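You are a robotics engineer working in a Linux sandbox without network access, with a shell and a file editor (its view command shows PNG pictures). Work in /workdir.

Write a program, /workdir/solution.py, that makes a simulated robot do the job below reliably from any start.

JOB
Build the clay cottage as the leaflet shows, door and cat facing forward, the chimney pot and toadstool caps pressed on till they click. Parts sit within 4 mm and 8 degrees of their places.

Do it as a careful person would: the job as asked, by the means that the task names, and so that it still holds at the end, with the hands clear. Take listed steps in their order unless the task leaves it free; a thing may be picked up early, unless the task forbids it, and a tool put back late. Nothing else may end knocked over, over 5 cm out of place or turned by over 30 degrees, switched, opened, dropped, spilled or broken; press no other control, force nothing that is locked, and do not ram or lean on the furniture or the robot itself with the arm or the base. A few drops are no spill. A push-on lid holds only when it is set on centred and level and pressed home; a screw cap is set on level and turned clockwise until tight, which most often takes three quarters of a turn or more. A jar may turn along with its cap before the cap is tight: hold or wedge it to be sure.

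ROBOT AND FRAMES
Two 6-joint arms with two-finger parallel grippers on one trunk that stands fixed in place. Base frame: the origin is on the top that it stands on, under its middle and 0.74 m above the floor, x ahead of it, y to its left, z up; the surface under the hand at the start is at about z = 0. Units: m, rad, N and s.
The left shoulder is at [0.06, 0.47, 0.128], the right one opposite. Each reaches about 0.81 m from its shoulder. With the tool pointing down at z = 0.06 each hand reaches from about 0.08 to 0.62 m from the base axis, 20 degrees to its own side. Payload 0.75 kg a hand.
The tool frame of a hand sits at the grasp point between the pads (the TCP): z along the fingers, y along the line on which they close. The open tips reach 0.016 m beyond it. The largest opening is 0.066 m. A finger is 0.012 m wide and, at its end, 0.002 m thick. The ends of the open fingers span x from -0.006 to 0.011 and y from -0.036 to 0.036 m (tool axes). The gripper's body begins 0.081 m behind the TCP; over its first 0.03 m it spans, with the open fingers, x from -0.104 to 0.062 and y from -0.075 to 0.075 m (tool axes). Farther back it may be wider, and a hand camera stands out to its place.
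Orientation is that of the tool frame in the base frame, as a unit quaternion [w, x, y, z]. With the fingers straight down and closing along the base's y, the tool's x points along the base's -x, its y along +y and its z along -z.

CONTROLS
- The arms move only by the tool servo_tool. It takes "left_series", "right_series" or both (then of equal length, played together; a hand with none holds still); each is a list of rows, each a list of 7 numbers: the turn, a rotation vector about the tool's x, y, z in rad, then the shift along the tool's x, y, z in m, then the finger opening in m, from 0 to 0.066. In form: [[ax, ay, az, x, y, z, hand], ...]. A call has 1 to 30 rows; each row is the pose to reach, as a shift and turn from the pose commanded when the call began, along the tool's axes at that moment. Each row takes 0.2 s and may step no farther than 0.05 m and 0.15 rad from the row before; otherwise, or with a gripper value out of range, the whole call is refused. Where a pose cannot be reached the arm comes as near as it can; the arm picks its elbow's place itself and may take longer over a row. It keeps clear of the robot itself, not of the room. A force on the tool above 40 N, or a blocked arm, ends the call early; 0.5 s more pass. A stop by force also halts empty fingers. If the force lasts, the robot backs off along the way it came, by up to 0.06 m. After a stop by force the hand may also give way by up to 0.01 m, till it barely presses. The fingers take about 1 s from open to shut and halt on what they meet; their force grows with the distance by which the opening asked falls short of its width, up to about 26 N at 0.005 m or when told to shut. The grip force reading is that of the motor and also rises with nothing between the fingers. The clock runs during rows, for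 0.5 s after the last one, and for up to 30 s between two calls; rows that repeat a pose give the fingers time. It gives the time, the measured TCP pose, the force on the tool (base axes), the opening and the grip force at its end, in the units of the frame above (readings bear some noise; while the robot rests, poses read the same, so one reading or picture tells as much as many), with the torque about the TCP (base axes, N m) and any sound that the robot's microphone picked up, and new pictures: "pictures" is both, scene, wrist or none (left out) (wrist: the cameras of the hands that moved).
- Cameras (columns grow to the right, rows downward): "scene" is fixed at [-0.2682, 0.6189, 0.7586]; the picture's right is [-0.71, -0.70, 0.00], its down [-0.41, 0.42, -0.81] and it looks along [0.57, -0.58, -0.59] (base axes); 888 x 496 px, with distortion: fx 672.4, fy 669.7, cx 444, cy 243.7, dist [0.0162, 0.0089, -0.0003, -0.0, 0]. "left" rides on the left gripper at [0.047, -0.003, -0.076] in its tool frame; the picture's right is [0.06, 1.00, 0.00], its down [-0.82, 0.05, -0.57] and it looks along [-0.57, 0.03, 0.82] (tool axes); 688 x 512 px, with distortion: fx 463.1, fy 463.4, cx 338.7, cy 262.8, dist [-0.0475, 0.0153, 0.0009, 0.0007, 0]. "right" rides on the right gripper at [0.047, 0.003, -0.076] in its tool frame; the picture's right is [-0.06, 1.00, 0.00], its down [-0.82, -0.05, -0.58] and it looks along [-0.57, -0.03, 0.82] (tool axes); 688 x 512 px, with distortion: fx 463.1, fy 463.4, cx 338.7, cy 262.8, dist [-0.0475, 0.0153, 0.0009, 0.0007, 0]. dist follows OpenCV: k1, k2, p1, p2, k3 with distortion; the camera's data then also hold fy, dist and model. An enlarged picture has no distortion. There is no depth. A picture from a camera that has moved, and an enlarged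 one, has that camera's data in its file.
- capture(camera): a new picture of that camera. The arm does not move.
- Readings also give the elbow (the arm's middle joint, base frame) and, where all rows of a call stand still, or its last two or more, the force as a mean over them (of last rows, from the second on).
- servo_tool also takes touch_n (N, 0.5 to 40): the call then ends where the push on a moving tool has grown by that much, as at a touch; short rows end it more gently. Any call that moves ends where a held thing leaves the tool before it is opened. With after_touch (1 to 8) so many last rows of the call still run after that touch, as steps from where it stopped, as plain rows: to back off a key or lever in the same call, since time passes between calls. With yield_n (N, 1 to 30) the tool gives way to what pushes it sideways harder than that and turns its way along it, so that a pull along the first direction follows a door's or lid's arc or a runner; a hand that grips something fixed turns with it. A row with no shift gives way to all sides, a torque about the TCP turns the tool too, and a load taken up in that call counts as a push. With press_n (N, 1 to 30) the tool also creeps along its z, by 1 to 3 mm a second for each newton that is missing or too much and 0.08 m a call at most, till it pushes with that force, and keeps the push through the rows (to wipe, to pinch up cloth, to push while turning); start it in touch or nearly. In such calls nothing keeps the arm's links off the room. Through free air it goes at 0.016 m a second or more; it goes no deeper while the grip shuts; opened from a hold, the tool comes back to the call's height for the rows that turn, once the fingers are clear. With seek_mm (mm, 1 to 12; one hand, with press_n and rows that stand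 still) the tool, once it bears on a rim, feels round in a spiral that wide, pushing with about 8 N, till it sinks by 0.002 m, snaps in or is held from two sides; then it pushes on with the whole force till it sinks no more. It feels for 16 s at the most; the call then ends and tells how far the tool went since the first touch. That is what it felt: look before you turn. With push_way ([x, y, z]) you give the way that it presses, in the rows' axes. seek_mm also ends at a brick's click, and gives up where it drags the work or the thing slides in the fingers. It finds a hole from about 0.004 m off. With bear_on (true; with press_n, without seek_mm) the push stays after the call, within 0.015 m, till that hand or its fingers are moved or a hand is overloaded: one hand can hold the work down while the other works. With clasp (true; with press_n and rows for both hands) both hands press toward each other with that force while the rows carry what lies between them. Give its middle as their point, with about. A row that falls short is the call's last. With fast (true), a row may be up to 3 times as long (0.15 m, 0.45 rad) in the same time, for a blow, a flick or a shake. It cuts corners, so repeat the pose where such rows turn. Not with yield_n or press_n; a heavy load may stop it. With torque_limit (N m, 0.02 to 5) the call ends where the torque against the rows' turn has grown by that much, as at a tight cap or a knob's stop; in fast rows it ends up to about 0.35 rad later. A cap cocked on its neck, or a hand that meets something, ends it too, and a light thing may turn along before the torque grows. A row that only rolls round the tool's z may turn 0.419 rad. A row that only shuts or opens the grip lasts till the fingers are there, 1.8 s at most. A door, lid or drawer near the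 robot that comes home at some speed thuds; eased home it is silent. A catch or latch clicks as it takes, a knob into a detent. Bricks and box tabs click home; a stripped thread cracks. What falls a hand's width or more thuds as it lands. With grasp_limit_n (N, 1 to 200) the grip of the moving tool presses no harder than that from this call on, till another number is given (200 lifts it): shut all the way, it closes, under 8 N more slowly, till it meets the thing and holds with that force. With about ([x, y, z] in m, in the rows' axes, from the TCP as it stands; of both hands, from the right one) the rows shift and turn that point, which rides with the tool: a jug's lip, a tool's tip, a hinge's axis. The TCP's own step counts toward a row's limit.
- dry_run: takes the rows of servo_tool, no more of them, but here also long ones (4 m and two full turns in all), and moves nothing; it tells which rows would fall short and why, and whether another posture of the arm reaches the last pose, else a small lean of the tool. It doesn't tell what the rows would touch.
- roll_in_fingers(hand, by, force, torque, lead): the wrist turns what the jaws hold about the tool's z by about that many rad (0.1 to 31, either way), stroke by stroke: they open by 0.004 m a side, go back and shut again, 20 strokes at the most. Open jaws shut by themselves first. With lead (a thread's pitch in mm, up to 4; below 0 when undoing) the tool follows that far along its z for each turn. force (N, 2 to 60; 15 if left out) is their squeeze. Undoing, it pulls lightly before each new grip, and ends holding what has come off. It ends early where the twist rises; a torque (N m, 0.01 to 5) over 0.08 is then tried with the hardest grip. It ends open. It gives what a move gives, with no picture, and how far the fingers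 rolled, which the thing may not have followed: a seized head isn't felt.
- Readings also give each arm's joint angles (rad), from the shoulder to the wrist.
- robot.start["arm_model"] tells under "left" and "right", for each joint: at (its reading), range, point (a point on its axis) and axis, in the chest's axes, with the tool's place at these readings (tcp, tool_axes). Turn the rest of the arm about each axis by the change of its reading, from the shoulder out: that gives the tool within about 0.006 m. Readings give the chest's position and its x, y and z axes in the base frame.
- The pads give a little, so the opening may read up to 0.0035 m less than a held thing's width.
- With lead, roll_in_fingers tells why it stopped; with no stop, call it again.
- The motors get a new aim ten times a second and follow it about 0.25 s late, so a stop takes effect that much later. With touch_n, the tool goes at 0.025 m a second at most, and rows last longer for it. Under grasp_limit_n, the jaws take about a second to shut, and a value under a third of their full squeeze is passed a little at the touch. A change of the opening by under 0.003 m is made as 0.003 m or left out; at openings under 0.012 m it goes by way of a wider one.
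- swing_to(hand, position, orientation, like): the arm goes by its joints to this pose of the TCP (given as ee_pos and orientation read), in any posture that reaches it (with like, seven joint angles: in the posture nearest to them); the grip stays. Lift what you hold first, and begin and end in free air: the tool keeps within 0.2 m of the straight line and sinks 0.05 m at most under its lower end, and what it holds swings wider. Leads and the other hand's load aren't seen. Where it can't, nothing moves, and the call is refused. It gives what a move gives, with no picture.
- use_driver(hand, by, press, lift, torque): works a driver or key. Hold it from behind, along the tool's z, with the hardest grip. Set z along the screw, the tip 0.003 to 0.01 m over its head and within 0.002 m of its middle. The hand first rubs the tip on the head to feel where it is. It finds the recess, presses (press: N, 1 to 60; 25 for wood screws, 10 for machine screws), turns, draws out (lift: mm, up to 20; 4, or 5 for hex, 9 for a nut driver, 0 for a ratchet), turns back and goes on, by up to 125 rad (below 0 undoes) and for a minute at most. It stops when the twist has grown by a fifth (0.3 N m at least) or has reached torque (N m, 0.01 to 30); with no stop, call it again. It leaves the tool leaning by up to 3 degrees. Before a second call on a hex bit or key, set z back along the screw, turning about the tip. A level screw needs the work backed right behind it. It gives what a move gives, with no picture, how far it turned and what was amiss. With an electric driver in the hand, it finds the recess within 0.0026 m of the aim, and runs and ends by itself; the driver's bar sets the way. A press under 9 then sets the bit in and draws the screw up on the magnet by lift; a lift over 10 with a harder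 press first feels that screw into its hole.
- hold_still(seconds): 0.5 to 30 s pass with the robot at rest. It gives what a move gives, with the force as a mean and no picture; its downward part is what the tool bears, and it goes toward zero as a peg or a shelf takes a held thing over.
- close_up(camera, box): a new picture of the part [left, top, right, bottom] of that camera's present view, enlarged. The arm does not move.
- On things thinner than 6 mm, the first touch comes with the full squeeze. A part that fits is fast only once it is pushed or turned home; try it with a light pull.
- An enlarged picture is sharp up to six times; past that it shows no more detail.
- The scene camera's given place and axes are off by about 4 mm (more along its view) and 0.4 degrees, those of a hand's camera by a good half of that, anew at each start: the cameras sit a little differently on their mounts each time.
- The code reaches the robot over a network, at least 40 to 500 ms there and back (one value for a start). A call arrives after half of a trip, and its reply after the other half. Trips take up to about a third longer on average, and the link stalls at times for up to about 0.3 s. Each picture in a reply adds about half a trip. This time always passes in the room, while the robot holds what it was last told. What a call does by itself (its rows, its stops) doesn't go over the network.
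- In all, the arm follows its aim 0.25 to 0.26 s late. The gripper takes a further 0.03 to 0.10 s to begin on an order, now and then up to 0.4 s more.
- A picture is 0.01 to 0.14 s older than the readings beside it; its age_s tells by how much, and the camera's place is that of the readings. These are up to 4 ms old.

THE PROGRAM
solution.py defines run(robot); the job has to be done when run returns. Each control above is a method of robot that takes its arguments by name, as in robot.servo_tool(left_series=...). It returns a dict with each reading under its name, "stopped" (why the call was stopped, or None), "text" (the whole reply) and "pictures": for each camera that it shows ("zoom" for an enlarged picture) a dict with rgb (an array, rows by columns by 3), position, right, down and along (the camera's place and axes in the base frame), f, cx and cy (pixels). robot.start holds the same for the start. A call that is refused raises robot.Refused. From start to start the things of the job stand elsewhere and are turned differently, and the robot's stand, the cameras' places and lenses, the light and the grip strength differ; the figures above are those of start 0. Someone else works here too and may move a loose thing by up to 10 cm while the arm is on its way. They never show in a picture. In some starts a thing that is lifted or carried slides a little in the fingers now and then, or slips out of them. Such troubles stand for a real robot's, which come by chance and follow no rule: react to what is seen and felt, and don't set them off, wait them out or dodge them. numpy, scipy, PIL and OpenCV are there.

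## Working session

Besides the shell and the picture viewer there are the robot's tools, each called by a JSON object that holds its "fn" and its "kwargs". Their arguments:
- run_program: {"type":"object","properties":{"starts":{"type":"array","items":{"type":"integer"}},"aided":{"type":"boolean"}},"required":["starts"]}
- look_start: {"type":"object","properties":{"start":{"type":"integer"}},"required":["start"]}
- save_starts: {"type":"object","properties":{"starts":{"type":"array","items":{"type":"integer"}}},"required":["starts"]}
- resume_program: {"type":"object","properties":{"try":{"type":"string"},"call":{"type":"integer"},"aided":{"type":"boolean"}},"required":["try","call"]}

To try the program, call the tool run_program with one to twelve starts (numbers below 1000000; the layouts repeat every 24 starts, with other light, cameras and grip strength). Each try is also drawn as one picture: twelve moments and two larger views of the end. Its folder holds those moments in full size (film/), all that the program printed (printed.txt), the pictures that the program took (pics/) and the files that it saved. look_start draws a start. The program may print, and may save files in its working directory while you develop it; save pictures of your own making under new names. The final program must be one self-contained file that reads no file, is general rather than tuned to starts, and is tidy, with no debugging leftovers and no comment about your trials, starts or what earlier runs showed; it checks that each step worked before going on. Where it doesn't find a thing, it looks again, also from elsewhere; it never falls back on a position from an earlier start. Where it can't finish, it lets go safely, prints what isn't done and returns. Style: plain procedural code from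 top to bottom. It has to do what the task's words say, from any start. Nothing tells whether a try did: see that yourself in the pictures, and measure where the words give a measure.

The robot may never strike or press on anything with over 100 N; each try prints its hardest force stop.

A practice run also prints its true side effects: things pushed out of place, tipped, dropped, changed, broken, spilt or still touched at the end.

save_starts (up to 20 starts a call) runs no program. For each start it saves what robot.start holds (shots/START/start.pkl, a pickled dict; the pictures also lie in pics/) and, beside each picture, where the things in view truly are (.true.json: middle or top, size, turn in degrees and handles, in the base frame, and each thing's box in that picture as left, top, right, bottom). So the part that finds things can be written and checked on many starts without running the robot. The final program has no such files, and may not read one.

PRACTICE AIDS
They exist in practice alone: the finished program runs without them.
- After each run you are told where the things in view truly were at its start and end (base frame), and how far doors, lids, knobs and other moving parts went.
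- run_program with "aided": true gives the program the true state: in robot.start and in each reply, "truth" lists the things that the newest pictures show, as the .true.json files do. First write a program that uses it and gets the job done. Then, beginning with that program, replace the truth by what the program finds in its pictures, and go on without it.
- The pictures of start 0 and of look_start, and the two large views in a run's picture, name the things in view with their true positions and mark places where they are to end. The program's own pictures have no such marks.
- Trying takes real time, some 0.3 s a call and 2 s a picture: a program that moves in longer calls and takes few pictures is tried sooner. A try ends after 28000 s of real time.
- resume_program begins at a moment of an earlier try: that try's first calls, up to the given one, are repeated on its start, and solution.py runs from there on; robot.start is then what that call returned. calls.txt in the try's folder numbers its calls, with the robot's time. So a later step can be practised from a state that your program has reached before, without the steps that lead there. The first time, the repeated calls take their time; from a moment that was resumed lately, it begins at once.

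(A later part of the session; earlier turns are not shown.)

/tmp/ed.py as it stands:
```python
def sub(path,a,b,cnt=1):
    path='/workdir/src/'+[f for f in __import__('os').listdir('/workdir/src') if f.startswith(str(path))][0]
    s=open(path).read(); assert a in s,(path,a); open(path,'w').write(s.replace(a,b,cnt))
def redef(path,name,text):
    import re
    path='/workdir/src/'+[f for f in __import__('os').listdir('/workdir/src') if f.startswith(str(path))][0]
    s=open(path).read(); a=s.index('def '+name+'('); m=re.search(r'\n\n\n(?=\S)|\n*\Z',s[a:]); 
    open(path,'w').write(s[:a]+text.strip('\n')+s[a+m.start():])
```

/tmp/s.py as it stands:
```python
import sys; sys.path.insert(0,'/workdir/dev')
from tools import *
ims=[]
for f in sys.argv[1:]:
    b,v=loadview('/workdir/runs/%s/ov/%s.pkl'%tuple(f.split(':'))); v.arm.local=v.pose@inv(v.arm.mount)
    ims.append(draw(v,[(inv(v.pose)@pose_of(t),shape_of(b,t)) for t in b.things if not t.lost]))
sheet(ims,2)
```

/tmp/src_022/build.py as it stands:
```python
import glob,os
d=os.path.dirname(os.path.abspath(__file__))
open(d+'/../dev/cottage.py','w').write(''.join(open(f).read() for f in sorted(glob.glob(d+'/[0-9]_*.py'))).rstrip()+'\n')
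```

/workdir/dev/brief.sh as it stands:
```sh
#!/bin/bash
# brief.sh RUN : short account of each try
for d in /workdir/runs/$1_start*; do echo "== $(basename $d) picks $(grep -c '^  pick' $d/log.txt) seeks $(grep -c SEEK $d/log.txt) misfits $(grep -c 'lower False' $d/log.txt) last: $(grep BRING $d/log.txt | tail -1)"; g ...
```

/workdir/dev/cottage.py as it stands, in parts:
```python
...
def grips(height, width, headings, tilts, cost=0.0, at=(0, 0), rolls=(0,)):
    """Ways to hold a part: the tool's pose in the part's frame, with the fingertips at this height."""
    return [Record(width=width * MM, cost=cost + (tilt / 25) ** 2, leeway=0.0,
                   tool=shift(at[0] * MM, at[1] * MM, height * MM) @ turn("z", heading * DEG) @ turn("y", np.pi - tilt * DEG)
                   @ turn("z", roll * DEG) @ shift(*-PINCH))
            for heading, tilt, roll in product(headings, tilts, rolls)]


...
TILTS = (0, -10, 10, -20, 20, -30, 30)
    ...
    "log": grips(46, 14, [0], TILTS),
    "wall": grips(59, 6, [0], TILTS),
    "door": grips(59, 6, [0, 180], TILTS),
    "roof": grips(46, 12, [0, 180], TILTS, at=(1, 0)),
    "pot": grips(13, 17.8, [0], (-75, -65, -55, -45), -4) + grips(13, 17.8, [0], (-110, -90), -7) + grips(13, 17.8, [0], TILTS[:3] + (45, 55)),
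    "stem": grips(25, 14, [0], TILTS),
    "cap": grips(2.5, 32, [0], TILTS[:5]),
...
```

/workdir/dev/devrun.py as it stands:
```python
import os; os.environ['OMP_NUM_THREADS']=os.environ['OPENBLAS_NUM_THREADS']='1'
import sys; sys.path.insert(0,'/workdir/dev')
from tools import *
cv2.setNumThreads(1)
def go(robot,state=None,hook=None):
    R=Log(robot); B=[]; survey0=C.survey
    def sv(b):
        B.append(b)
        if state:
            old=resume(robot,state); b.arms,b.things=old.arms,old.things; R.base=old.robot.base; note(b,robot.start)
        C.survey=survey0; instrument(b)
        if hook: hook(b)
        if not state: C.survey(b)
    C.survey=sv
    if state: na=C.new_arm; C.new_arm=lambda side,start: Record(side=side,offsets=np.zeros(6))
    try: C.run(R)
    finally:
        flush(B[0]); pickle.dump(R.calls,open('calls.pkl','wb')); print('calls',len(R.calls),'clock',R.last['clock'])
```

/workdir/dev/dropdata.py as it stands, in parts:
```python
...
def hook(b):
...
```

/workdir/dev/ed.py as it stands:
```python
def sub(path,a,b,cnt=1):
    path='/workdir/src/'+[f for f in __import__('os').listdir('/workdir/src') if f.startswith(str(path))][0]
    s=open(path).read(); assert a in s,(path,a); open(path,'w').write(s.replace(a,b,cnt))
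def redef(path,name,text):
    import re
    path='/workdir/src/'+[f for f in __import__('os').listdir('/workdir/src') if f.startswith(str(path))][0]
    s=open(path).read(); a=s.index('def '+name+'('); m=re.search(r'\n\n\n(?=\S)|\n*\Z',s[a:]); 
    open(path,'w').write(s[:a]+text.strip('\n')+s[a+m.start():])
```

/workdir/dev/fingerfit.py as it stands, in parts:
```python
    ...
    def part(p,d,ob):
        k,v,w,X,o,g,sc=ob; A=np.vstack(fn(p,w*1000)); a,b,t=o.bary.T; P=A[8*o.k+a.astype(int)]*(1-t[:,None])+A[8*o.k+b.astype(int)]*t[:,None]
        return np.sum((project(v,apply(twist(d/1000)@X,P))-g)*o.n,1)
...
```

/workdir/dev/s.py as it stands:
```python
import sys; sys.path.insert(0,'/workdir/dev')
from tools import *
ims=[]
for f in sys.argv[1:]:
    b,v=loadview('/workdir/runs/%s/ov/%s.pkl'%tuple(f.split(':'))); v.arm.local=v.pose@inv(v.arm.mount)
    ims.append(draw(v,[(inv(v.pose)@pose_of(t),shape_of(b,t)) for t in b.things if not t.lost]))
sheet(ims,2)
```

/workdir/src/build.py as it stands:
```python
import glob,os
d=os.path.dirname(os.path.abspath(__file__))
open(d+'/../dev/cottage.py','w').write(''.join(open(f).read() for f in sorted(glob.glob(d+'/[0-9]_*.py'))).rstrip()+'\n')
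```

{"fn": "run_program", "kwargs": {"starts": [9,13,15,17,21,22,23,16]}}

```text
start 9: the program ran to its end; ended at 570 s after 362 calls; force stops 0; side effects: none; picture: runs/029_start9/film.png
truly, at the start (base frame, m): cottage lawn middle [0.237, -0.121, 0.008], turned -93.0 degrees; battery tea light middle [0.402, -0.168, 0.018], turned -164.0 degrees; blue door wall middle [0.215, 0.054, 0.039], turned 0.0 degrees; window wall middle [0.215, 0.089, 0.039], turned 0.0 degrees; window wall middle [0.215, 0.123, 0.039], turned 0.0 degrees; window wall middle [0.215, 0.157, 0.039], turned 0.0 degrees; corner log middle [0.196, -0.296, 0.039], turned -90.0 degrees; corner log middle [0.196, -0.34, 0.039], turned -90.0 degrees; corner log middle [0.244, -0.296, 0.039], turned -90.0 degrees; corner log middle [0.244, -0.34, 0.039], turned -90.0 degrees; cottage roof middle [0.375, 0.126, 0.028], turned 174.0 degrees; toadstool stem middle [0.086, -0.138, 0.023], turned 104.0 degrees; toadstool stem middle [0.334, -0.301, 0.023], turned -84.0 degrees; picket fence middle [0.215, 0.225, 0.024], turned 0.0 degrees; picket fence middle [0.215, 0.191, 0.024], turned 0.0 degrees; cat figure middle [0.405, -0.353, 0.026], turned -109.0 degrees
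truly, at the end (base frame, m): cottage lawn middle [0.237, -0.121, 0.008], turned -93.0 degrees; battery tea light middle [0.253, -0.098, 0.023], turned -131.0 degrees; blue door wall middle [0.189, -0.027, 0.02], turned -19.0 degrees; window wall middle [0.215, 0.089, 0.039], turned 0.0 degrees; window wall middle [0.215, 0.123, 0.039], turned 0.0 degrees; window wall middle [0.215, 0.157, 0.039], turned 0.0 degrees; corner log middle [0.29, -0.063, 0.039], turned -33.0 degrees; corner log middle [0.219, -0.059, 0.039], turned -138.0 degrees; corner log middle [0.287, -0.135, 0.039], turned -93.0 degrees; corner log middle [0.215, -0.131, 0.039], turned -124.0 degrees; cottage roof middle [0.375, 0.126, 0.028], turned 174.0 degrees; toadstool stem middle [0.086, -0.138, 0.023], turned 104.0 degrees; toadstool stem middle [0.334, -0.301, 0.023], turned -84.0 degrees; picket fence middle [0.215, 0.225, 0.024], turned 0.0 degrees; picket fence middle [0.215, 0.191, 0.024], turned 0.0 degrees; cat figure middle [0.405, -0.353, 0.026], turned -109.0 degrees
Stopping, because the door is nowhere to be seen
Not done: door, wall, wall, wall, fence, fence, roof, cap, cap, cat, pot, stem, stem
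calls 362 clock 569.8

start 13: the program ran to its end; ended at 1377 s after 805 calls; force stops 0; side effects: none; picture: runs/029_start13/film.png
truly, at the start (base frame, m): cottage lawn middle [0.365, -0.159, 0.008], turned 43.0 degrees; battery tea light middle [0.385, 0.146, 0.018], turned 100.0 degrees; blue door wall middle [0.265, 0.004, 0.039], turned 0.0 degrees; window wall middle [0.265, 0.039, 0.039], turned 0.0 degrees; window wall middle [0.265, 0.073, 0.039], turned 0.0 degrees; window wall middle [0.265, 0.107, 0.039], turned 0.0 degrees; corner log middle [0.246, -0.346, 0.039], turned -90.0 degrees; corner log middle [0.246, -0.39, 0.039], turned -90.0 degrees; corner log middle [0.294, -0.346, 0.039], turned -90.0 degrees; corner log middle [0.294, -0.39, 0.039], turned -90.0 degrees; cottage roof middle [0.525, 0.26, 0.028], turned -135.0 degrees; toadstool stem middle [0.348, -0.406, 0.023], turned -86.0 degrees; toadstool stem middle [0.417, -0.337, 0.023], turned 18.0 degrees; picket fence middle [0.265, 0.175, 0.024], turned 0.0 degrees; picket fence middle [0.265, 0.141, 0.024], turned 0.0 degrees; cat figure middle [0.294, -0.517, 0.026], turned -112.0 degrees
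truly, at the end (base frame, m): cottage lawn middle [0.365, -0.159, 0.008], turned 43.0 degrees; battery tea light middle [0.337, -0.165, 0.023], turned -9.0 degrees; blue door wall middle [0.362, -0.193, 0.039], turned 43.0 degrees; window wall middle [0.312, -0.139, 0.039], turned 44.0 degrees; window wall middle [0.31, -0.19, 0.039], turned 133.0 degrees; window wall middle [0.363, -0.141, 0.039], turned 133.0 degrees; corner log middle [0.285, -0.165, 0.039], turned -61.0 degrees; corner log middle [0.334, -0.216, 0.039], turned -107.0 degrees; corner log middle [0.338, -0.115, 0.039], turned -33.0 degrees; corner log middle [0.387, -0.167, 0.039], turned -166.0 degrees; cottage roof middle [0.337, -0.165, 0.094], turned 43.0 degrees; toadstool stem middle [0.374, -0.081, 0.028], turned 177.0 degrees; picket fence middle [0.419, -0.194, 0.024], turned 43.0 degrees; picket fence middle [0.36, -0.25, 0.024], turned 43.0 degrees; cat figure middle [0.448, -0.149, 0.031], turned 43.0 degrees; chimney pot middle [0.342, -0.118, 0.12], turned -178.0 degrees
The cottage is built.
calls 805 clock 1377.1

start 15: the program ran to its end; ended at 1224 s after 719 calls; force stops 0; side effects: none; picture: runs/029_start15/film.png
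truly, at the start (base frame, m): cottage lawn middle [0.223, -0.088, 0.008], turned 13.0 degrees; battery tea light middle [0.321, 0.084, 0.018], turned 3.0 degrees; blue door wall middle [0.215, 0.054, 0.039], turned 0.0 degrees; window wall middle [0.215, 0.089, 0.039], turned 0.0 degrees; window wall middle [0.215, 0.123, 0.039], turned 0.0 degrees; window wall middle [0.215, 0.157, 0.039], turned 0.0 degrees; corner log middle [0.196, -0.296, 0.039], turned -90.0 degrees; corner log middle [0.196, -0.34, 0.039], turned -90.0 degrees; corner log middle [0.244, -0.296, 0.039], turned -90.0 degrees; corner log middle [0.244, -0.34, 0.039], turned -90.0 degrees; cottage roof middle [0.441, 0.22, 0.028], turned 144.0 degrees; toadstool stem middle [0.314, -0.448, 0.023], turned -95.0 degrees; toadstool stem middle [0.273, -0.22, 0.023], turned -62.0 degrees; picket fence middle [0.215, 0.225, 0.024], turned 0.0 degrees; picket fence middle [0.215, 0.191, 0.024], turned 0.0 degrees; cat figure middle [0.338, -0.24, 0.026], turned -100.0 degrees
truly, at the end (base frame, m): cottage lawn middle [0.223, -0.087, 0.008], turned 13.0 degrees; battery tea light middle [0.195, -0.078, 0.023], turned 22.0 degrees; blue door wall middle [0.204, -0.115, 0.039], turned 13.0 degrees; window wall middle [0.187, -0.043, 0.039], turned 13.0 degrees; window wall middle [0.16, -0.086, 0.039], turned -77.0 degrees; window wall middle [0.23, -0.07, 0.039], turned -77.0 degrees; corner log middle [0.152, -0.051, 0.039], turned -32.0 degrees; corner log middle [0.167, -0.121, 0.039], turned -108.0 degrees; corner log middle [0.222, -0.035, 0.039], turned -77.0 degrees; corner log middle [0.238, -0.106, 0.039], turned -123.0 degrees; cottage roof middle [0.195, -0.078, 0.094], turned 13.0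 degrees; toadstool stem middle [0.292, -0.067, 0.028], turned 2.0 degrees; toadstool stem middle [0.27, -0.026, 0.028], turned 0.0 degrees; picket fence middle [0.252, -0.145, 0.024], turned 13.0 degrees; picket fence middle [0.172, -0.163, 0.024], turned 13.0 degrees; cat figure middle [0.3, -0.122, 0.031], turned 13.0 degrees
The cottage is built.
calls 719 clock 1224.4

start 17: the program ran to its end; ended at 1281 s after 763 calls; force stops 0; side effects: none; picture: runs/029_start17/film.png
truly, at the start (base frame, m): cottage lawn middle [0.178, -0.155, 0.008], turned 71.0 degrees; battery tea light middle [0.394, 0.147, 0.018], turned -118.0 degrees; blue door wall middle [0.265, 0.004, 0.039], turned 0.0 degrees; window wall middle [0.265, 0.039, 0.039], turned 0.0 degrees; window wall middle [0.265, 0.073, 0.039], turned 0.0 degrees; window wall middle [0.265, 0.107, 0.039], turned 0.0 degrees; corner log middle [0.246, -0.346, 0.039], turned -90.0 degrees; corner log middle [0.246, -0.39, 0.039], turned -90.0 degrees; corner log middle [0.294, -0.346, 0.039], turned -90.0 degrees; corner log middle [0.294, -0.39, 0.039], turned -90.0 degrees; cottage roof middle [0.429, -0.195, 0.028], turned -84.0 degrees; toadstool stem middle [0.521, -0.451, 0.023], turned -94.0 degrees; toadstool stem middle [0.297, -0.316, 0.023], turned -134.0 degrees; picket fence middle [0.265, 0.175, 0.024], turned 0.0 degrees; picket fence middle [0.265, 0.141, 0.024], turned 0.0 degrees; cat figure middle [0.383, -0.441, 0.026], turned -75.0 degrees
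truly, at the end (base frame, m): cottage lawn middle [0.178, -0.155, 0.008], turned 71.0 degrees; battery tea light middle [0.157, -0.175, 0.023], turned -93.0 degrees; blue door wall middle [0.193, -0.186, 0.039], turned 71.0 degrees; window wall middle [0.122, -0.163, 0.039], turned -109.0 degrees; window wall middle [0.168, -0.14, 0.039], turned 161.0 degrees; corner log middle [0.11, -0.197, 0.039], turned -33.0 degrees; corner log middle [0.133, -0.128, 0.039], turned -50.0 degrees; corner log middle [0.202, -0.151, 0.039], turned -139.0 degrees; cottage roof middle [0.157, -0.175, 0.094], turned 71.0 degrees; toadstool stem middle [0.15, -0.082, 0.028], turned 100.0 degrees; toadstool stem middle [0.197, -0.086, 0.028], turned -166.0 degrees; picket fence middle [0.242, -0.16, 0.024], turned 71.0 degrees; picket fence middle [0.216, -0.238, 0.024], turned 71.0 degrees; cat figure middle [0.248, -0.107, 0.031], turned 72.0 degrees; chimney pot middle [0.14, -0.131, 0.12], turned -152.0 degrees; toadstool cap middle [0.197, -0.086, 0.052], turned 38.0 degrees
The cottage is built.
calls 763 clock 1280.8

start 21: the program ran to its end; ended at 1460 s after 881 calls; force stops 0; side effects: none; picture: runs/029_start21/film.png
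truly, at the start (base frame, m): cottage lawn middle [0.188, -0.143, 0.008], turned 104.0 degrees; blue door wall middle [0.265, 0.004, 0.039], turned 0.0 degrees; window wall middle [0.265, 0.039, 0.039], turned 0.0 degrees; window wall middle [0.265, 0.073, 0.039], turned 0.0 degrees; window wall middle [0.265, 0.107, 0.039], turned 0.0 degrees; corner log middle [0.246, -0.346, 0.039], turned -90.0 degrees; corner log middle [0.246, -0.39, 0.039], turned -90.0 degrees; corner log middle [0.294, -0.346, 0.039], turned -90.0 degrees; corner log middle [0.294, -0.39, 0.039], turned -90.0 degrees; cottage roof middle [0.538, 0.144, 0.028], turned 179.0 degrees; toadstool stem middle [0.368, -0.366, 0.023], turned 172.0 degrees; toadstool stem middle [0.419, -0.471, 0.023], turned 179.0 degrees; picket fence middle [0.265, 0.175, 0.024], turned 0.0 degrees; cat figure middle [0.167, -0.393, 0.026], turned 67.0 degrees; chimney pot middle [0.385, -0.318, 0.009], turned -116.0 degrees; toadstool cap middle [0.373, -0.171, 0.009], turned 12.0 degrees
truly, at the end (base frame, m): cottage lawn middle [0.189, -0.143, 0.008], turned 104.0 degrees; battery tea light middle [0.18, -0.17, 0.023], turned -97.0 degrees; blue door wall middle [0.217, -0.162, 0.039], turned 104.0 degrees; window wall middle [0.145, -0.18, 0.039], turned 104.0 degrees; window wall middle [0.188, -0.206, 0.039], turned 13.0 degrees; window wall middle [0.171, -0.136, 0.039], turned 14.0 degrees; corner log middle [0.153, -0.215, 0.039], turned -16.0 degrees; corner log middle [0.223, -0.198, 0.039], turned -121.0 degrees; corner log middle [0.137, -0.144, 0.039], turned -63.0 degrees; corner log middle [0.206, -0.128, 0.039], turned -106.0 degrees; cottage roof middle [0.18, -0.171, 0.094], turned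 104.0 degrees; toadstool stem middle [0.126, -0.096, 0.028], turned -174.0 degrees; picket fence middle [0.246, -0.113, 0.024], turned 104.0 degrees; picket fence middle [0.264, -0.193, 0.024], turned 104.0 degrees; cat figure middle [0.222, -0.065, 0.031], turned 104.0 degrees; chimney pot middle [0.142, -0.144, 0.12], turned -167.0 degrees
The cottage is built.
calls 881 clock 1460.2

start 22: the program ran to its end; ended at 1439 s after 794 calls; force stops 0; side effects: none; picture: runs/029_start22/film.png
truly, at the start (base frame, m): cottage lawn middle [0.147, -0.13, 0.008], turned -92.0 degrees; battery tea light middle [0.096, 0.041, 0.018], turned 139.0 degrees; blue door wall middle [0.215, 0.054, 0.039], turned 0.0 degrees; window wall middle [0.215, 0.089, 0.039], turned 0.0 degrees; window wall middle [0.215, 0.123, 0.039], turned 0.0 degrees; window wall middle [0.215, 0.157, 0.039], turned 0.0 degrees; corner log middle [0.196, -0.296, 0.039], turned -90.0 degrees; corner log middle [0.196, -0.34, 0.039], turned -90.0 degrees; corner log middle [0.244, -0.296, 0.039], turned -90.0 degrees; corner log middle [0.244, -0.34, 0.039], turned -90.0 degrees; cottage roof middle [0.341, 0.278, 0.028], turned 104.0 degrees; toadstool stem middle [0.355, -0.255, 0.023], turned 73.0 degrees; toadstool stem middle [0.398, -0.404, 0.023], turned -26.0 degrees; picket fence middle [0.215, 0.225, 0.024], turned 0.0 degrees; picket fence middle [0.215, 0.191, 0.024], turned 0.0 degrees; cat figure middle [0.404, -0.274, 0.026], turned 65.0 degrees
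truly, at the end (base frame, m): cottage lawn middle [0.147, -0.129, 0.008], turned -92.0 degrees; battery tea light middle [0.163, -0.105, 0.023], turned 175.0 degrees; blue door wall middle [0.124, -0.103, 0.039], turned -92.0 degrees; window wall middle [0.164, -0.069, 0.039], turned -2.0 degrees; window wall middle [0.162, -0.141, 0.039], turned -2.0 degrees; corner log middle [0.2, -0.07, 0.039], turned -46.0 degrees; corner log middle [0.128, -0.067, 0.039], turned -126.0 degrees; corner log middle [0.126, -0.14, 0.039], turned -125.0 degrees; cottage roof middle [0.164, -0.105, 0.094], turned -92.0 degrees; picket fence middle [0.084, -0.144, 0.024], turned -92.0 degrees; picket fence middle [0.087, -0.061, 0.024], turned 88.0 degrees; cat figure middle [0.094, -0.196, 0.031], turned -91.0 degrees; chimney pot middle [0.192, -0.142, 0.12], turned 149.0 degrees; toadstool cap middle [0.148, -0.202, 0.052], turned -130.0 degrees; orange t-shirt middle [0.288, 0.585, 0.022], its own corners (two of the hem, then the upper outer ends) [[0.338, 0.609, 0.003], [0.284, 0.579, 0.002], [0.255, 0.647, 0.001], [0.332, 0.47, 0.002]], the middle of its top edge [0.243, 0.55, 0.002], 22% lying open; button box middle [0.275, -0.651, 0.014], turned -85.0 degrees
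The cottage is built.
calls 794 clock 1439.3

start 23: the program ran to its end; ended at 542 s after 379 calls; force stops 0; side effects: none; picture: runs/029_start23/film.png
truly, at the start (base frame, m): cottage lawn middle [0.311, -0.096, 0.008], turned -63.0 degrees; battery tea light middle [0.398, 0.242, 0.018], turned 164.0 degrees; blue door wall middle [0.215, 0.054, 0.039], turned 0.0 degrees; window wall middle [0.215, 0.089, 0.039], turned 0.0 degrees; window wall middle [0.215, 0.123, 0.039], turned 0.0 degrees; window wall middle [0.215, 0.157, 0.039], turned 0.0 degrees; corner log middle [0.196, -0.296, 0.039], turned -90.0 degrees; corner log middle [0.196, -0.34, 0.039], turned -90.0 degrees; corner log middle [0.244, -0.296, 0.039], turned -90.0 degrees; corner log middle [0.244, -0.34, 0.039], turned -90.0 degrees; cottage roof middle [0.363, 0.106, 0.028], turned 11.0 degrees; toadstool stem middle [0.041, -0.307, 0.023], turned 170.0 degrees; toadstool stem middle [0.167, -0.203, 0.023], turned 140.0 degrees; picket fence middle [0.215, 0.225, 0.024], turned 0.0 degrees; picket fence middle [0.215, 0.191, 0.024], turned 0.0 degrees; cat figure middle [0.436, -0.451, 0.026], turned -179.0 degrees
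truly, at the end (base frame, m): cottage lawn middle [0.311, -0.096, 0.008], turned -63.0 degrees; battery tea light middle [0.313, -0.067, 0.023], turned 58.0 degrees; blue door wall middle [0.253, -0.088, 0.02], turned -84.0 degrees; window wall middle [0.215, 0.089, 0.039], turned 0.0 degrees; window wall middle [0.215, 0.123, 0.039], turned 0.0 degrees; window wall middle [0.215, 0.157, 0.039], turned 0.0 degrees; corner log middle [0.33, -0.019, 0.039], turned -33.0 degrees; corner log middle [0.265, -0.05, 0.039], turned -120.0 degrees; corner log middle [0.362, -0.082, 0.039], turned -78.0 degrees; corner log middle [0.296, -0.119, 0.039], turned -97.0 degrees; cottage roof middle [0.363, 0.106, 0.028], turned 11.0 degrees; toadstool stem middle [0.041, -0.307, 0.023], turned 170.0 degrees; toadstool stem middle [0.167, -0.203, 0.023], turned 140.0 degrees; picket fence middle [0.215, 0.225, 0.024], turned 0.0 degrees; picket fence middle [0.215, 0.191, 0.024], turned 0.0 degrees; cat figure middle [0.436, -0.451, 0.026], turned -179.0 degrees
Stopping, because the door is nowhere to be seen
Not done: door, wall, wall, wall, fence, fence, roof, cap, cap, cat, pot, stem, stem
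calls 379 clock 541.6

start 16: the program ran to its end; ended at 1222 s after 797 calls; force stops 0; side effects: none; picture: runs/029_start16/film.png
truly, at the start (base frame, m): cottage lawn middle [0.261, -0.157, 0.008], turned 145.0 degrees; battery tea light middle [0.428, 0.13, 0.018], turned -36.0 degrees; blue door wall middle [0.265, 0.004, 0.039], turned 0.0 degrees; window wall middle [0.265, 0.039, 0.039], turned 0.0 degrees; window wall middle [0.265, 0.073, 0.039], turned 0.0 degrees; window wall middle [0.265, 0.107, 0.039], turned 0.0 degrees; corner log middle [0.246, -0.346, 0.039], turned -90.0 degrees; corner log middle [0.246, -0.39, 0.039], turned -90.0 degrees; corner log middle [0.294, -0.346, 0.039], turned -90.0 degrees; corner log middle [0.294, -0.39, 0.039], turned -90.0 degrees; cottage roof middle [0.379, 0.243, 0.028], turned 61.0 degrees; toadstool stem middle [0.218, -0.48, 0.023], turned -46.0 degrees; toadstool stem middle [0.441, -0.084, 0.023], turned 175.0 degrees; picket fence middle [0.265, 0.175, 0.024], turned 0.0 degrees; picket fence middle [0.265, 0.141, 0.024], turned 0.0 degrees; cat figure middle [0.437, -0.17, 0.026], turned -85.0 degrees
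truly, at the end (base frame, m): cottage lawn middle [0.261, -0.157, 0.008], turned 145.0 degrees; blue door wall middle [0.295, -0.153, 0.039], turned 145.0 degrees; window wall middle [0.243, -0.163, 0.039], turned 54.0 degrees; corner log middle [0.323, -0.175, 0.039], turned -155.0 degrees; corner log middle [0.223, -0.193, 0.039], turned -81.0 degrees; corner log middle [0.264, -0.133, 0.039], turned -80.0 degrees; cottage roof middle [0.273, -0.184, 0.094], turned 146.0 degrees; toadstool stem middle [0.199, -0.119, 0.028], turned 58.0 degrees; toadstool stem middle [0.183, -0.163, 0.028], turned 115.0 degrees; picket fence middle [0.284, -0.097, 0.024], turned -35.0 degrees; picket fence middle [0.35, -0.144, 0.024], turned -35.0 degrees; cat figure middle [0.234, -0.077, 0.031], turned 145.0 degrees; chimney pot middle [0.226, -0.188, 0.12], turned -170.0 degrees; toadstool cap middle [0.199, -0.119, 0.052], turned 171.0 degrees; toadstool cap middle [0.183, -0.163, 0.052], turned -164.0 degrees; orange t-shirt middle [0.338, 0.535, 0.022], its own corners (two of the hem, then the upper outer ends) [[0.388, 0.558, 0.003], [0.334, 0.529, 0.002], [0.306, 0.597, 0.001], [0.382, 0.42, 0.002]], the middle of its top edge [0.293, 0.5, 0.002], 22% lying open
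The cottage is built.
calls 797 clock 1221.7
```

```bash
cd /workdir; bash dev/brief.sh 029 420; for s in 9 23; do echo; echo "#### $s"; awk '/plan door/{f=1} f' runs/029_start$s/log.txt | head -48 | cut -c1-190; done
```

```text
== 029_start13 picks 22 seeks 0 misfits 0 last: BRING ['fence'] #759
#64 light is not where it was;  find light #65 t=130;#261 wall may have slid in fingers;

The cottage is built.
calls 805 clock 1377.1
== 029_start15 picks 21 seeks 0 misfits 0 last: BRING ['fence'] #680

The cottage is built.
calls 719 clock 1224.4
== 029_start16 picks 24 seeks 0 misfits 0 last: BRING ['fence'] #763

The cottage is built.
calls 797 clock 1221.7
== 029_start17 picks 22 seeks 0 misfits 0 last: BRING ['fence'] #724
#416 something keeps fingers from pot;#619 cap may have slid in fingers;

The cottage is built.
calls 763 clock 1280.8
== 029_start21 picks 22 seeks 3 misfits 3 last: BRING ['fence'] #844
#212 door may have slid in fingers;#464 something keeps fingers from roof;

The cottage is built.
calls 881 clock 1460.2
== 029_start22 picks 21 seeks 2 misfits 2 last: BRING ['fence'] #758
#479 there is no free way for left hand;

The cottage is built.
calls 794 clock 1439.3
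== 029_start23 picks 6 seeks 0 misfits 0 last: BRING ['door'] #342
#187 door may have slid in fingers;#194 left hand was stopped: stopped (left hand): held thing left tool; commanded pose is now measured one;#195 door has left fingers;  find door #197 t=317;#234 door is nowhere to be seen;  find door #234 t=364;#270 door is nowhere to be seen;  find door #270 t=408;#306 door is nowhere to be seen;  find door #306 t=452;#342 door is nowhere to be seen;  find door #342 t=496;

Stopping, because the door is nowhere to be seen
Not done: door, wall, wall, wall, fence, fence, roof, cap, cap, cat, pot, stem, stem
calls 379 clock 541.6
== 029_start9 picks 6 seeks 0 misfits 0 last: BRING ['door'] #325
#178 left hand was stopped: stopped (left hand): held thing left tool; commanded pose is now measured one;#178 door has left fingers;  find door #180 t=316;#217 door is nowhere to be seen;  find door #217 t=368;#253 door is nowhere to be seen;  find door #253 t=418;#289 door is nowhere to be seen;  find door #289 t=468;#325 door is nowhere to be seen;  find door #325 t=518;

Stopping, because the door is nowhere to be seen
Not done: door, wall, wall, wall, fence, fence, roof, cap, cap, cat, pot, stem, stem
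calls 362 clock 569.8

#### 9
 plan door left cost 3.6 grip 20.0 to lawn [-25. -21.   5.] cpu 0.5
  pick door #165 t=290
   snap #168 left
    obs rack s0.38 n82 sh0.11 st0.7 [-0.8  0.3 -0.2] [ 0.2  0.  -0. ] 
    part door s0.37 n190 sh0.66 st2.0 [ 0.1 -1.4  0. ] [-1.1 -0.1 -1.7]
      glide #170 free by [  3.4   1.5 -11. ] miss [-1.2  0.3  1. ] F [1.3, -5.3, -0.9] 
      glide #171 free by [  6.7  -0.6 -16.1] miss [-1.3 -0.7 -0.2] F [1.1, -1.3, 2.7] 
      glide #172 free by [  5.4   0.4 -11.1] miss [0.3 0.1 0.2] F [0.1, -0.2, 2.4] 
      glide #174 TOUCH by [ 0.  0. 19.] miss [ 0.4  0.6 -1.5] F [0.2, -0.5, -4.9] 
      glide #175 free by [ 0.  0. 25.] miss [-0.   1.2 -1.2] F [0.0, -1.0, -3.8] 
   snap #176 left
    load door True w4.7 | 0.21 [-0.2 -0.2 -0. ] [-0.1  0.1  0. ] | 0.30 [-19.2  -0.3   0.3] [-0.1 16.3  0.2]
  put door #176 t=309
   STOPPED #178 swing_to stopped (left hand): the held thing left the tool; the commanded pose is now the measured one thud
 TROUBLE #178 the left hand was stopped: stopped (left hand): the held thing left the tool; the commanded pose is now the measured one
BRING ['door'] #178
 TROUBLE #178 the door has left the fingers
BRING ['door'] #180
  find door #180 t=316
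   snap #183 right
   snap #185 right
   snap #187 right
   snap #190 left
   snap #192 left
   snap #194 left
   snap #196 left
   snap #198 left
   snap #201 right
   snap #203 right
   snap #205 right
   snap #207 right
   snap #209 right
   snap #211 right
   snap #213 right
   snap #215 right
   snap #217 right
 TROUBLE #217 the door is nowhere to be seen
BRING ['door'] #217
  find door #217 t=368
   snap #219 right
   snap #221 right
   snap #223 right
   snap #226 left
   snap #228 left
   snap #230 left
   snap #232 left
   snap #234 left
   snap #237 right

#### 23
 plan door left cost 3.9 grip 20.0 to lawn [-25. -21.   5.] cpu 0.6
  pick door #173 t=279
   snap #176 left
    obs rack s0.37 n599 sh0.24 st1.0 [-0.9 -0.6  0.2] [-0.2  0.1 -0. ] 
    part door s0.47 n196 sh0.69 st1.5 [-0.1 -1.1  0.3] [-0.5  0.1 -1.5]
      glide #178 free by [  4.1   0.3 -10.4] miss [-1.7 -0.5  0.3] F [1.3, -8.1, -1.0] 
      glide #179 free by [  7.1   0.2 -15.4] miss [-0.1 -0.4 -0.2] F [-0.5, -0.8, 3.3] 
      glide #180 free by [  4.1   0.1 -11.1] miss [-0.1 -0.8  0.4] F [0.8, -0.1, 2.6] 
      glide #182 TOUCH by [ 0.  0. 19.] miss [ 0.3  1.  -1.2] F [0.1, -1.4, -3.5] 
      glide #183 free by [ 0.  0. 25.] miss [-0.8  1.2 -2.1] F [0.6, -1.2, -3.2] 
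   snap #184 left
    load door True w4.8 | 0.29 [ 0.1 -0.7 -0. ] [-0.5 -0.  -0.4] | 0.37 [ 2.8 -0.6 -6.2] [-0.5 -2.5 -0.2]
  put door #184 t=296
   snap #187 left
    load door False w4.8 | 0.27 [-0.1 -0.  -0.1] [ 0.1  0.  -0.3] | 0.48 [-1.3 -0.1 -8.1] [-0.  -0.7 -0.3]
 TROUBLE #187 the door may have slid in the fingers
      glide #188 TOUCH by [ 0.  0. 45.] miss [-0.3  0.9 -1.5] F [-3.1, 6.2, -2.5] 
BRING ['door'] #188
  examine #188
   snap #191 left
   snap #192 right
    SIDE door True [ 0.1 -0.6 -9.9] [-0.4 -0.8 -0.7] [0.5, 0.75, 0.75, 0.75, 0.75]
 plan door left cost 2.6 grip 19.0 to lawn [-25. -21.   5.] cpu 0.0
  put door #193 t=311
   STOPPED #194 swing_to stopped (left hand): the held thing left the tool; the commanded pose is now the measured one None
 TROUBLE #194 the left hand was stopped: stopped (left hand): the held thing left the tool; the commanded pose is now the measured one
      glide #195 TOUCH by [ 0.  0. 45.] miss [-0.7  4.1  6.1] F [-5.2, 10.8, -5.4] 
BRING ['door'] #195
 TROUBLE #195 the door has left the fingers
BRING ['door'] #197
  find door #197 t=317
   snap #200 right
   snap #202 right
   snap #204 right
   snap #207 left
   snap #209 left
   snap #211 left
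   snap #213 left
   snap #215 left
   snap #218 right
   snap #220 right
   snap #222 right
   snap #224 right
   snap #226 right
   snap #228 right
   snap #230 right
   snap #232 right
   snap #234 right
```

```bash
cd /workdir; for d in runs/02[2349]_start*; do [ -f $d/log.txt ] && { echo -n "$(basename $d): "; grep "SIDE\|left the tool" $d/log.txt | grep -v TROUBLE | sed -E 's/ +SIDE //; s/ \[[0-9., ]+\]$//; s/ +/ /g; s/stopped \(.*tool.*/OUT/' | awk '{printf "%s; ", $0}' | sed -E 's/(True) \[ ?-?0\.[0-9]? +-?0\.[0-9]? +-?0\.[0-9]? ?\] \[[^]]*\]/ok/g' | cut -c1-420; echo; }; done; python3 dev/s.py 029_start9:176 029_start9:183 029_start23:184 029_start23:200
```

```text
022_start0: light True vs taken [-0.1 -0. 1.2] [0. 0.3 0. ] vs own [-0.5 -0.1 1. ] [-0. 0.1 0. ]; log True vs taken [ 0.5 -0.1 0.6] [-0. -0.2 -0. ] vs own [-0. -0.6 0.5] [-0.6 0. -0. ]; log True vs taken [ 0.3 -0. 1.4] [-0. -0.5 -0. ] vs own [0.1 0.4 1.5] [ 0.6 -0.2 -0. ]; log True vs taken [ 0.1 -0. 1.2] [-0. -0.2 -0. ] vs own [-0.2 0.1 1.1] [ 0.2 -0. -0. ]; log True vs taken [ 0.8 -0. 1.2] [-0. -0.7 0. ] vs own [ 0. -0.3 1.2] 

022_start1: light True vs taken [-1. -0. 0.4] [ 0. 3.5 -0. ] vs own [-1.1 -0. 0.9] [ 0.1 3.5 -0. ]; light True vs taken [ 0.4 -0. -0.1] [ 0. -1.8 -0. ] vs own [ 0.4 -0. -0.1] [ 0. -1.8 -0. ]; log True vs taken [-0.4 -0. 1. ] [-0. -0.1 0. ] vs own [-0.3 -0.5 1. ] [-0.6 -0.1 0. ]; log True vs taken [-0.7 -0. 1.1] [-0. 0.2 -0. ] vs own [-0.5 0.3 1.2] [ 0.4 0.2 -0. ]; log True vs taken [-0.6 -0. 1.3] [-0. -0.1 0. ] vs own [-0.4 -0.6

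022_start2: light True vs taken [-0.1 0. 1.3] [-0.1 1. 0. ] vs own [-0.1 -0.2 1.3] [-0.1 0.7 0. ]; log True vs taken [-0.2 0. 1.4] [ 0. -0.2 0. ] vs own [-0.2 -0.2 1.5] [-0.2 -0. 0. ]; log True vs taken [ 0. -0. 1.5] [-0. -0.5 0. ] vs own [-0.1 0. 1.5] [ 0. -0.2 0. ]; log True vs taken [-0.4 -0. 1.8] [-0. -0.1 0. ] vs own [-0.3 0.1 1.8] [ 0.1 -0. 0. ]; log True vs taken [0.7 0. 1.1] [ 0. -0.5 0. ] vs own [-0. -0.5 1.1] [-0.6 -0.

022_start4: light True vs taken [-0.9 -0. 1. ] [-0.1 0.6 0. ] vs own [-0.9 -0.1 0.6] [0. 0.6 0. ]; log True vs taken [-0.3 -0. 1.8] [-0. -0.1 0. ] vs own [-0.5 -0.2 1.7] [-0.1 -0. 0. ]; log True vs taken [-0.3 -0. 1.5] [-0. 0. 0.] vs own [-0.5 -0.5 1.4] [-0.4 0.2 -0. ]; log True vs taken [-0.4 -0. 2.1] [-0. -0.1 0. ] vs own [-0.5 0.3 2.1] [0.5 0. 0. ]; log True vs taken [ 0.5 -0.1 1.8] [-0.1 -0.7 -0. ] vs own [-0.2 0.1 1.8] [ 0.

022_start5: light True vs taken [ 0. -0. 0.8] [ 0. -0.7 0. ] vs own [-0.3 0. 0.7] [ 0.1 -0.6 0. ]; log True vs taken [-0.3 -0. 2.2] [-0. -0.4 -0. ] vs own [-0.4 -0. 2. ] [-0.1 -0.4 -0. ]; log True vs taken [ 0.1 -0.1 1.8] [-0.1 -0.4 -0. ] vs own [-0.2 0.2 1.6] [ 0.2 -0.2 -0. ]; log True vs taken [-0.4 -0. 1.3] [-0. -0.2 -0. ] vs own [-0.3 0.4 1.2] [ 0.4 -0.3 -0. ]; log True vs taken [ 0.4 -0.1 1.6] [-0. -0.6 0. ] vs own [-0.1 0.

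022_start7: light True vs taken [0.5 0. 0.9] [-0.1 -0.4 -0. ] vs own [ 0.1 -0.1 0.7] [-0.1 -0.3 -0. ]; log True vs taken [ 0.3 -0.1 2. ] [-0.1 -0.4 0. ] vs own [-0.1 -0.1 1.8] [-0. -0.3 0. ]; log True vs taken [-0.3 -0. 1.9] [-0. -0. 0.] vs own [-0.2 0.2 1.9] [ 0.3 -0.1 0. ]; log True vs taken [-0.1 -0.1 2.3] [-0.1 -0.5 -0. ] vs own [-0.2 0.6 2.3] [ 0.8 -0.4 -0. ]; log True vs taken [ 1. -0.1 1.4] [-0.1 -1.2 -0. ] vs own [ 0.3 -

023_start12: light True [-0. 0.2 -5.1] [ 0.2 0.3 -0. ]; pot ok; pot ok; pot ok; 

023_start13: stem True [-0.1 0. 2.5] [-0.1 0.5 0. ]; stem True [-0.3 0. 2.4] [-0. 0.6 0. ]; stem True [-0.2 -0.1 2.5] [-0.3 0.6 0. ]; stem True [-0.4 0. 2.4] [ 0. 0.9 -0. ]; 

023_start29: wall ok; wall ok; wall ok; pot ok; pot ok; pot ok; pot ok; pot ok; pot ok; pot ok; pot ok; pot ok; pot ok; pot ok; pot ok; 

023_start3: 
023_start31: 
023_start6: door ok; door ok; pot ok; pot ok; 

023_start8: 
023_start9: 
024_start14: wall ok; 

024_start15: wall ok; 

024_start17: 
024_start18: 
024_start19: roof True [-0. 0.2 -6.5] [0. 0.2 0.1];  STOPPED #379 swing_to OUT; 

024_start20: 
024_start21: 
024_start22: 
029_start13: wall True [-1.9 -0.3 -5. ] [-0.4 1.1 -0.5]; 

029_start15: 
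029_start16: 
029_start17: cap True [-0.1 -0. -2.1] [-0.3 -2.2 0.1]; 

029_start21: door False [0. 0. 0.] [0. 0. 0.]; door ok; door False [0. 0. 0.] [0. 0. 0.]; door False [0. 0. 0.] [0. 0. 0.]; door False [0. 0. 0.] [0. 0. 0.]; door False [0. 0. 0.] [0. 0. 0.]; door False [0. 0. 0.] [0. 0. 0.]; door ok; cat True [-11.4 -1. -2.1] [-0.7 17.2 0.6]; 

029_start22: wall True [-2.5 0.1 3.3] [-0. 1.3 0.3]; wall True [-2.2 -0.4 2. ] [-0.3 0.2 -0.2]; 

029_start23: door True [ 0.1 -0.6 -9.9] [-0.4 -0.8 -0.7];  STOPPED #194 swing_to OUT; 

029_start9:  STOPPED #178 swing_to OUT; 
```

View /workdir/v/a.png

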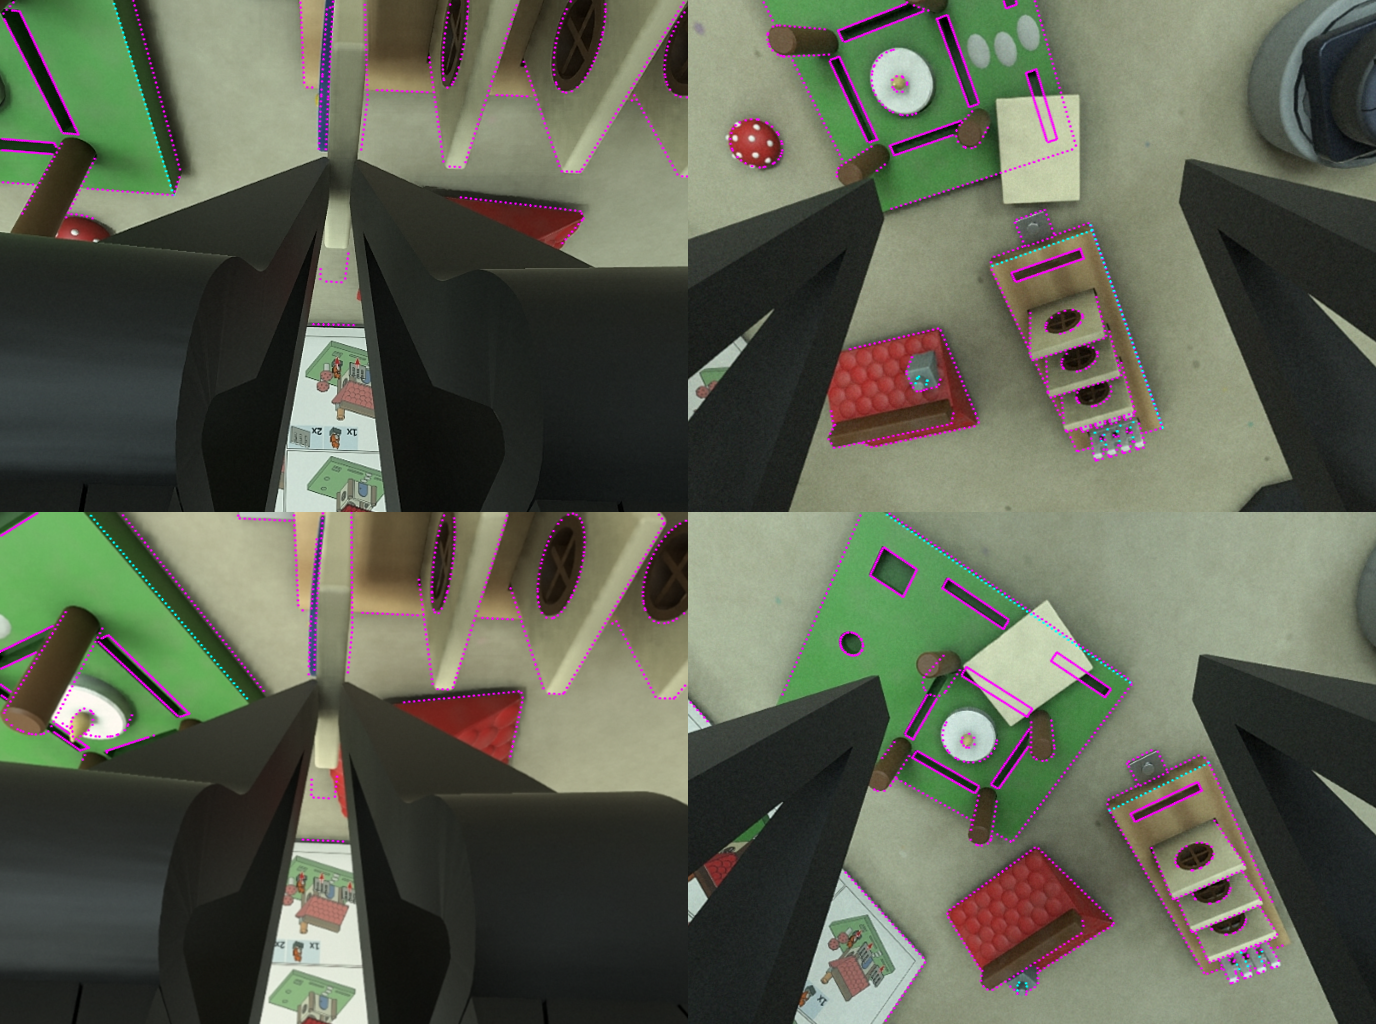

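```bash
cd /workdir; cat > /tmp/e.py <<'EOF'
import sys; sys.path.insert(0,'/workdir/dev')
from ed import *
sub(6,'"wall": grips(59, 6','"wall": grips(46, 6')
sub(6,'"door": grips(59, 6','"door": grips(46, 6')
sub(6,'"roof": grips(46, 12','"roof": grips(42, 12')
sub(6,'"stem": grips(25, 14, [0], TILTS)','"stem": grips(21, 14, [0], TILTS)')
EOF
python3 /tmp/e.py; python3 src/build.py
cat > dev/part.py <<'EOF'
from devrun import *
import devrun
class Done(Exception): pass
def go(robot,state,steps,hook=None):
    def h(b):
        w=C.work; n=[0]
        def work(*a):
            n[0]+=1
            if n[0]>steps: raise Done
            return w(*a)
        C.work=work
        if hook: hook(b)
    try: devrun.go(robot,state,h)
    except Done: pass
EOF
ls runs/029_start23/st runs/029_start9/st | tr '\n' ' '
cat > solution.py <<'EOF'
import sys; sys.path.insert(0,'/workdir/dev')
import part
def run(robot): part.go(robot,'/workdir/runs/029_start23/st/173.pkl',5)
EOF
```

```text
runs/029_start23/st: 115.pkl 143.pkl 173.pkl 188.pkl 195.pkl 197.pkl 234.pkl 270.pkl 30.pkl 306.pkl 342.pkl 60.pkl 89.pkl  runs/029_start9/st: 111.pkl 139.pkl 165.pkl 178.pkl 180.pkl 217.pkl 253.pkl 289.pkl 30.pkl 325.pkl 57.pkl 84.pkl 
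```

{"fn": "resume_program", "kwargs": {"try": "029_start23", "call": 173}}

```text
start 23: the program ran to its end; ended at 482 s after 136 calls; force stops 0; side effects: none; picture: runs/030_start23/film.png
truly, at the start (base frame, m): cottage lawn middle [0.311, -0.096, 0.008], turned -63.0 degrees; battery tea light middle [0.398, 0.242, 0.018], turned 164.0 degrees; blue door wall middle [0.215, 0.054, 0.039], turned 0.0 degrees; window wall middle [0.215, 0.089, 0.039], turned 0.0 degrees; window wall middle [0.215, 0.123, 0.039], turned 0.0 degrees; window wall middle [0.215, 0.157, 0.039], turned 0.0 degrees; corner log middle [0.196, -0.296, 0.039], turned -90.0 degrees; corner log middle [0.196, -0.34, 0.039], turned -90.0 degrees; corner log middle [0.244, -0.296, 0.039], turned -90.0 degrees; corner log middle [0.244, -0.34, 0.039], turned -90.0 degrees; cottage roof middle [0.363, 0.106, 0.028], turned 11.0 degrees; toadstool stem middle [0.041, -0.307, 0.023], turned 170.0 degrees; toadstool stem middle [0.167, -0.203, 0.023], turned 140.0 degrees; picket fence middle [0.215, 0.225, 0.024], turned 0.0 degrees; picket fence middle [0.215, 0.191, 0.024], turned 0.0 degrees; cat figure middle [0.436, -0.451, 0.026], turned -179.0 degrees
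truly, at the end (base frame, m): cottage lawn middle [0.311, -0.096, 0.008], turned -63.0 degrees; battery tea light middle [0.313, -0.066, 0.023], turned 57.0 degrees; blue door wall middle [0.28, -0.083, 0.039], turned -63.0 degrees; window wall middle [0.346, -0.05, 0.039], turned -63.0 degrees; window wall middle [0.297, -0.035, 0.039], turned 27.0 degrees; window wall middle [0.215, 0.157, 0.039], turned 0.0 degrees; corner log middle [0.33, -0.019, 0.039], turned -33.0 degrees; corner log middle [0.265, -0.05, 0.039], turned -110.0 degrees; corner log middle [0.362, -0.082, 0.039], turned -78.0 degrees; corner log middle [0.298, -0.115, 0.039], turned -96.0 degrees; cottage roof middle [0.363, 0.106, 0.028], turned 11.0 degrees; toadstool stem middle [0.041, -0.307, 0.023], turned 170.0 degrees; toadstool stem middle [0.167, -0.203, 0.023], turned 140.0 degrees; picket fence middle [0.215, 0.225, 0.024], turned 0.0 degrees; picket fence middle [0.215, 0.191, 0.024], turned 0.0 degrees; cat figure middle [0.436, -0.451, 0.026], turned -179.0 degrees
calls 136 clock 481.5
```

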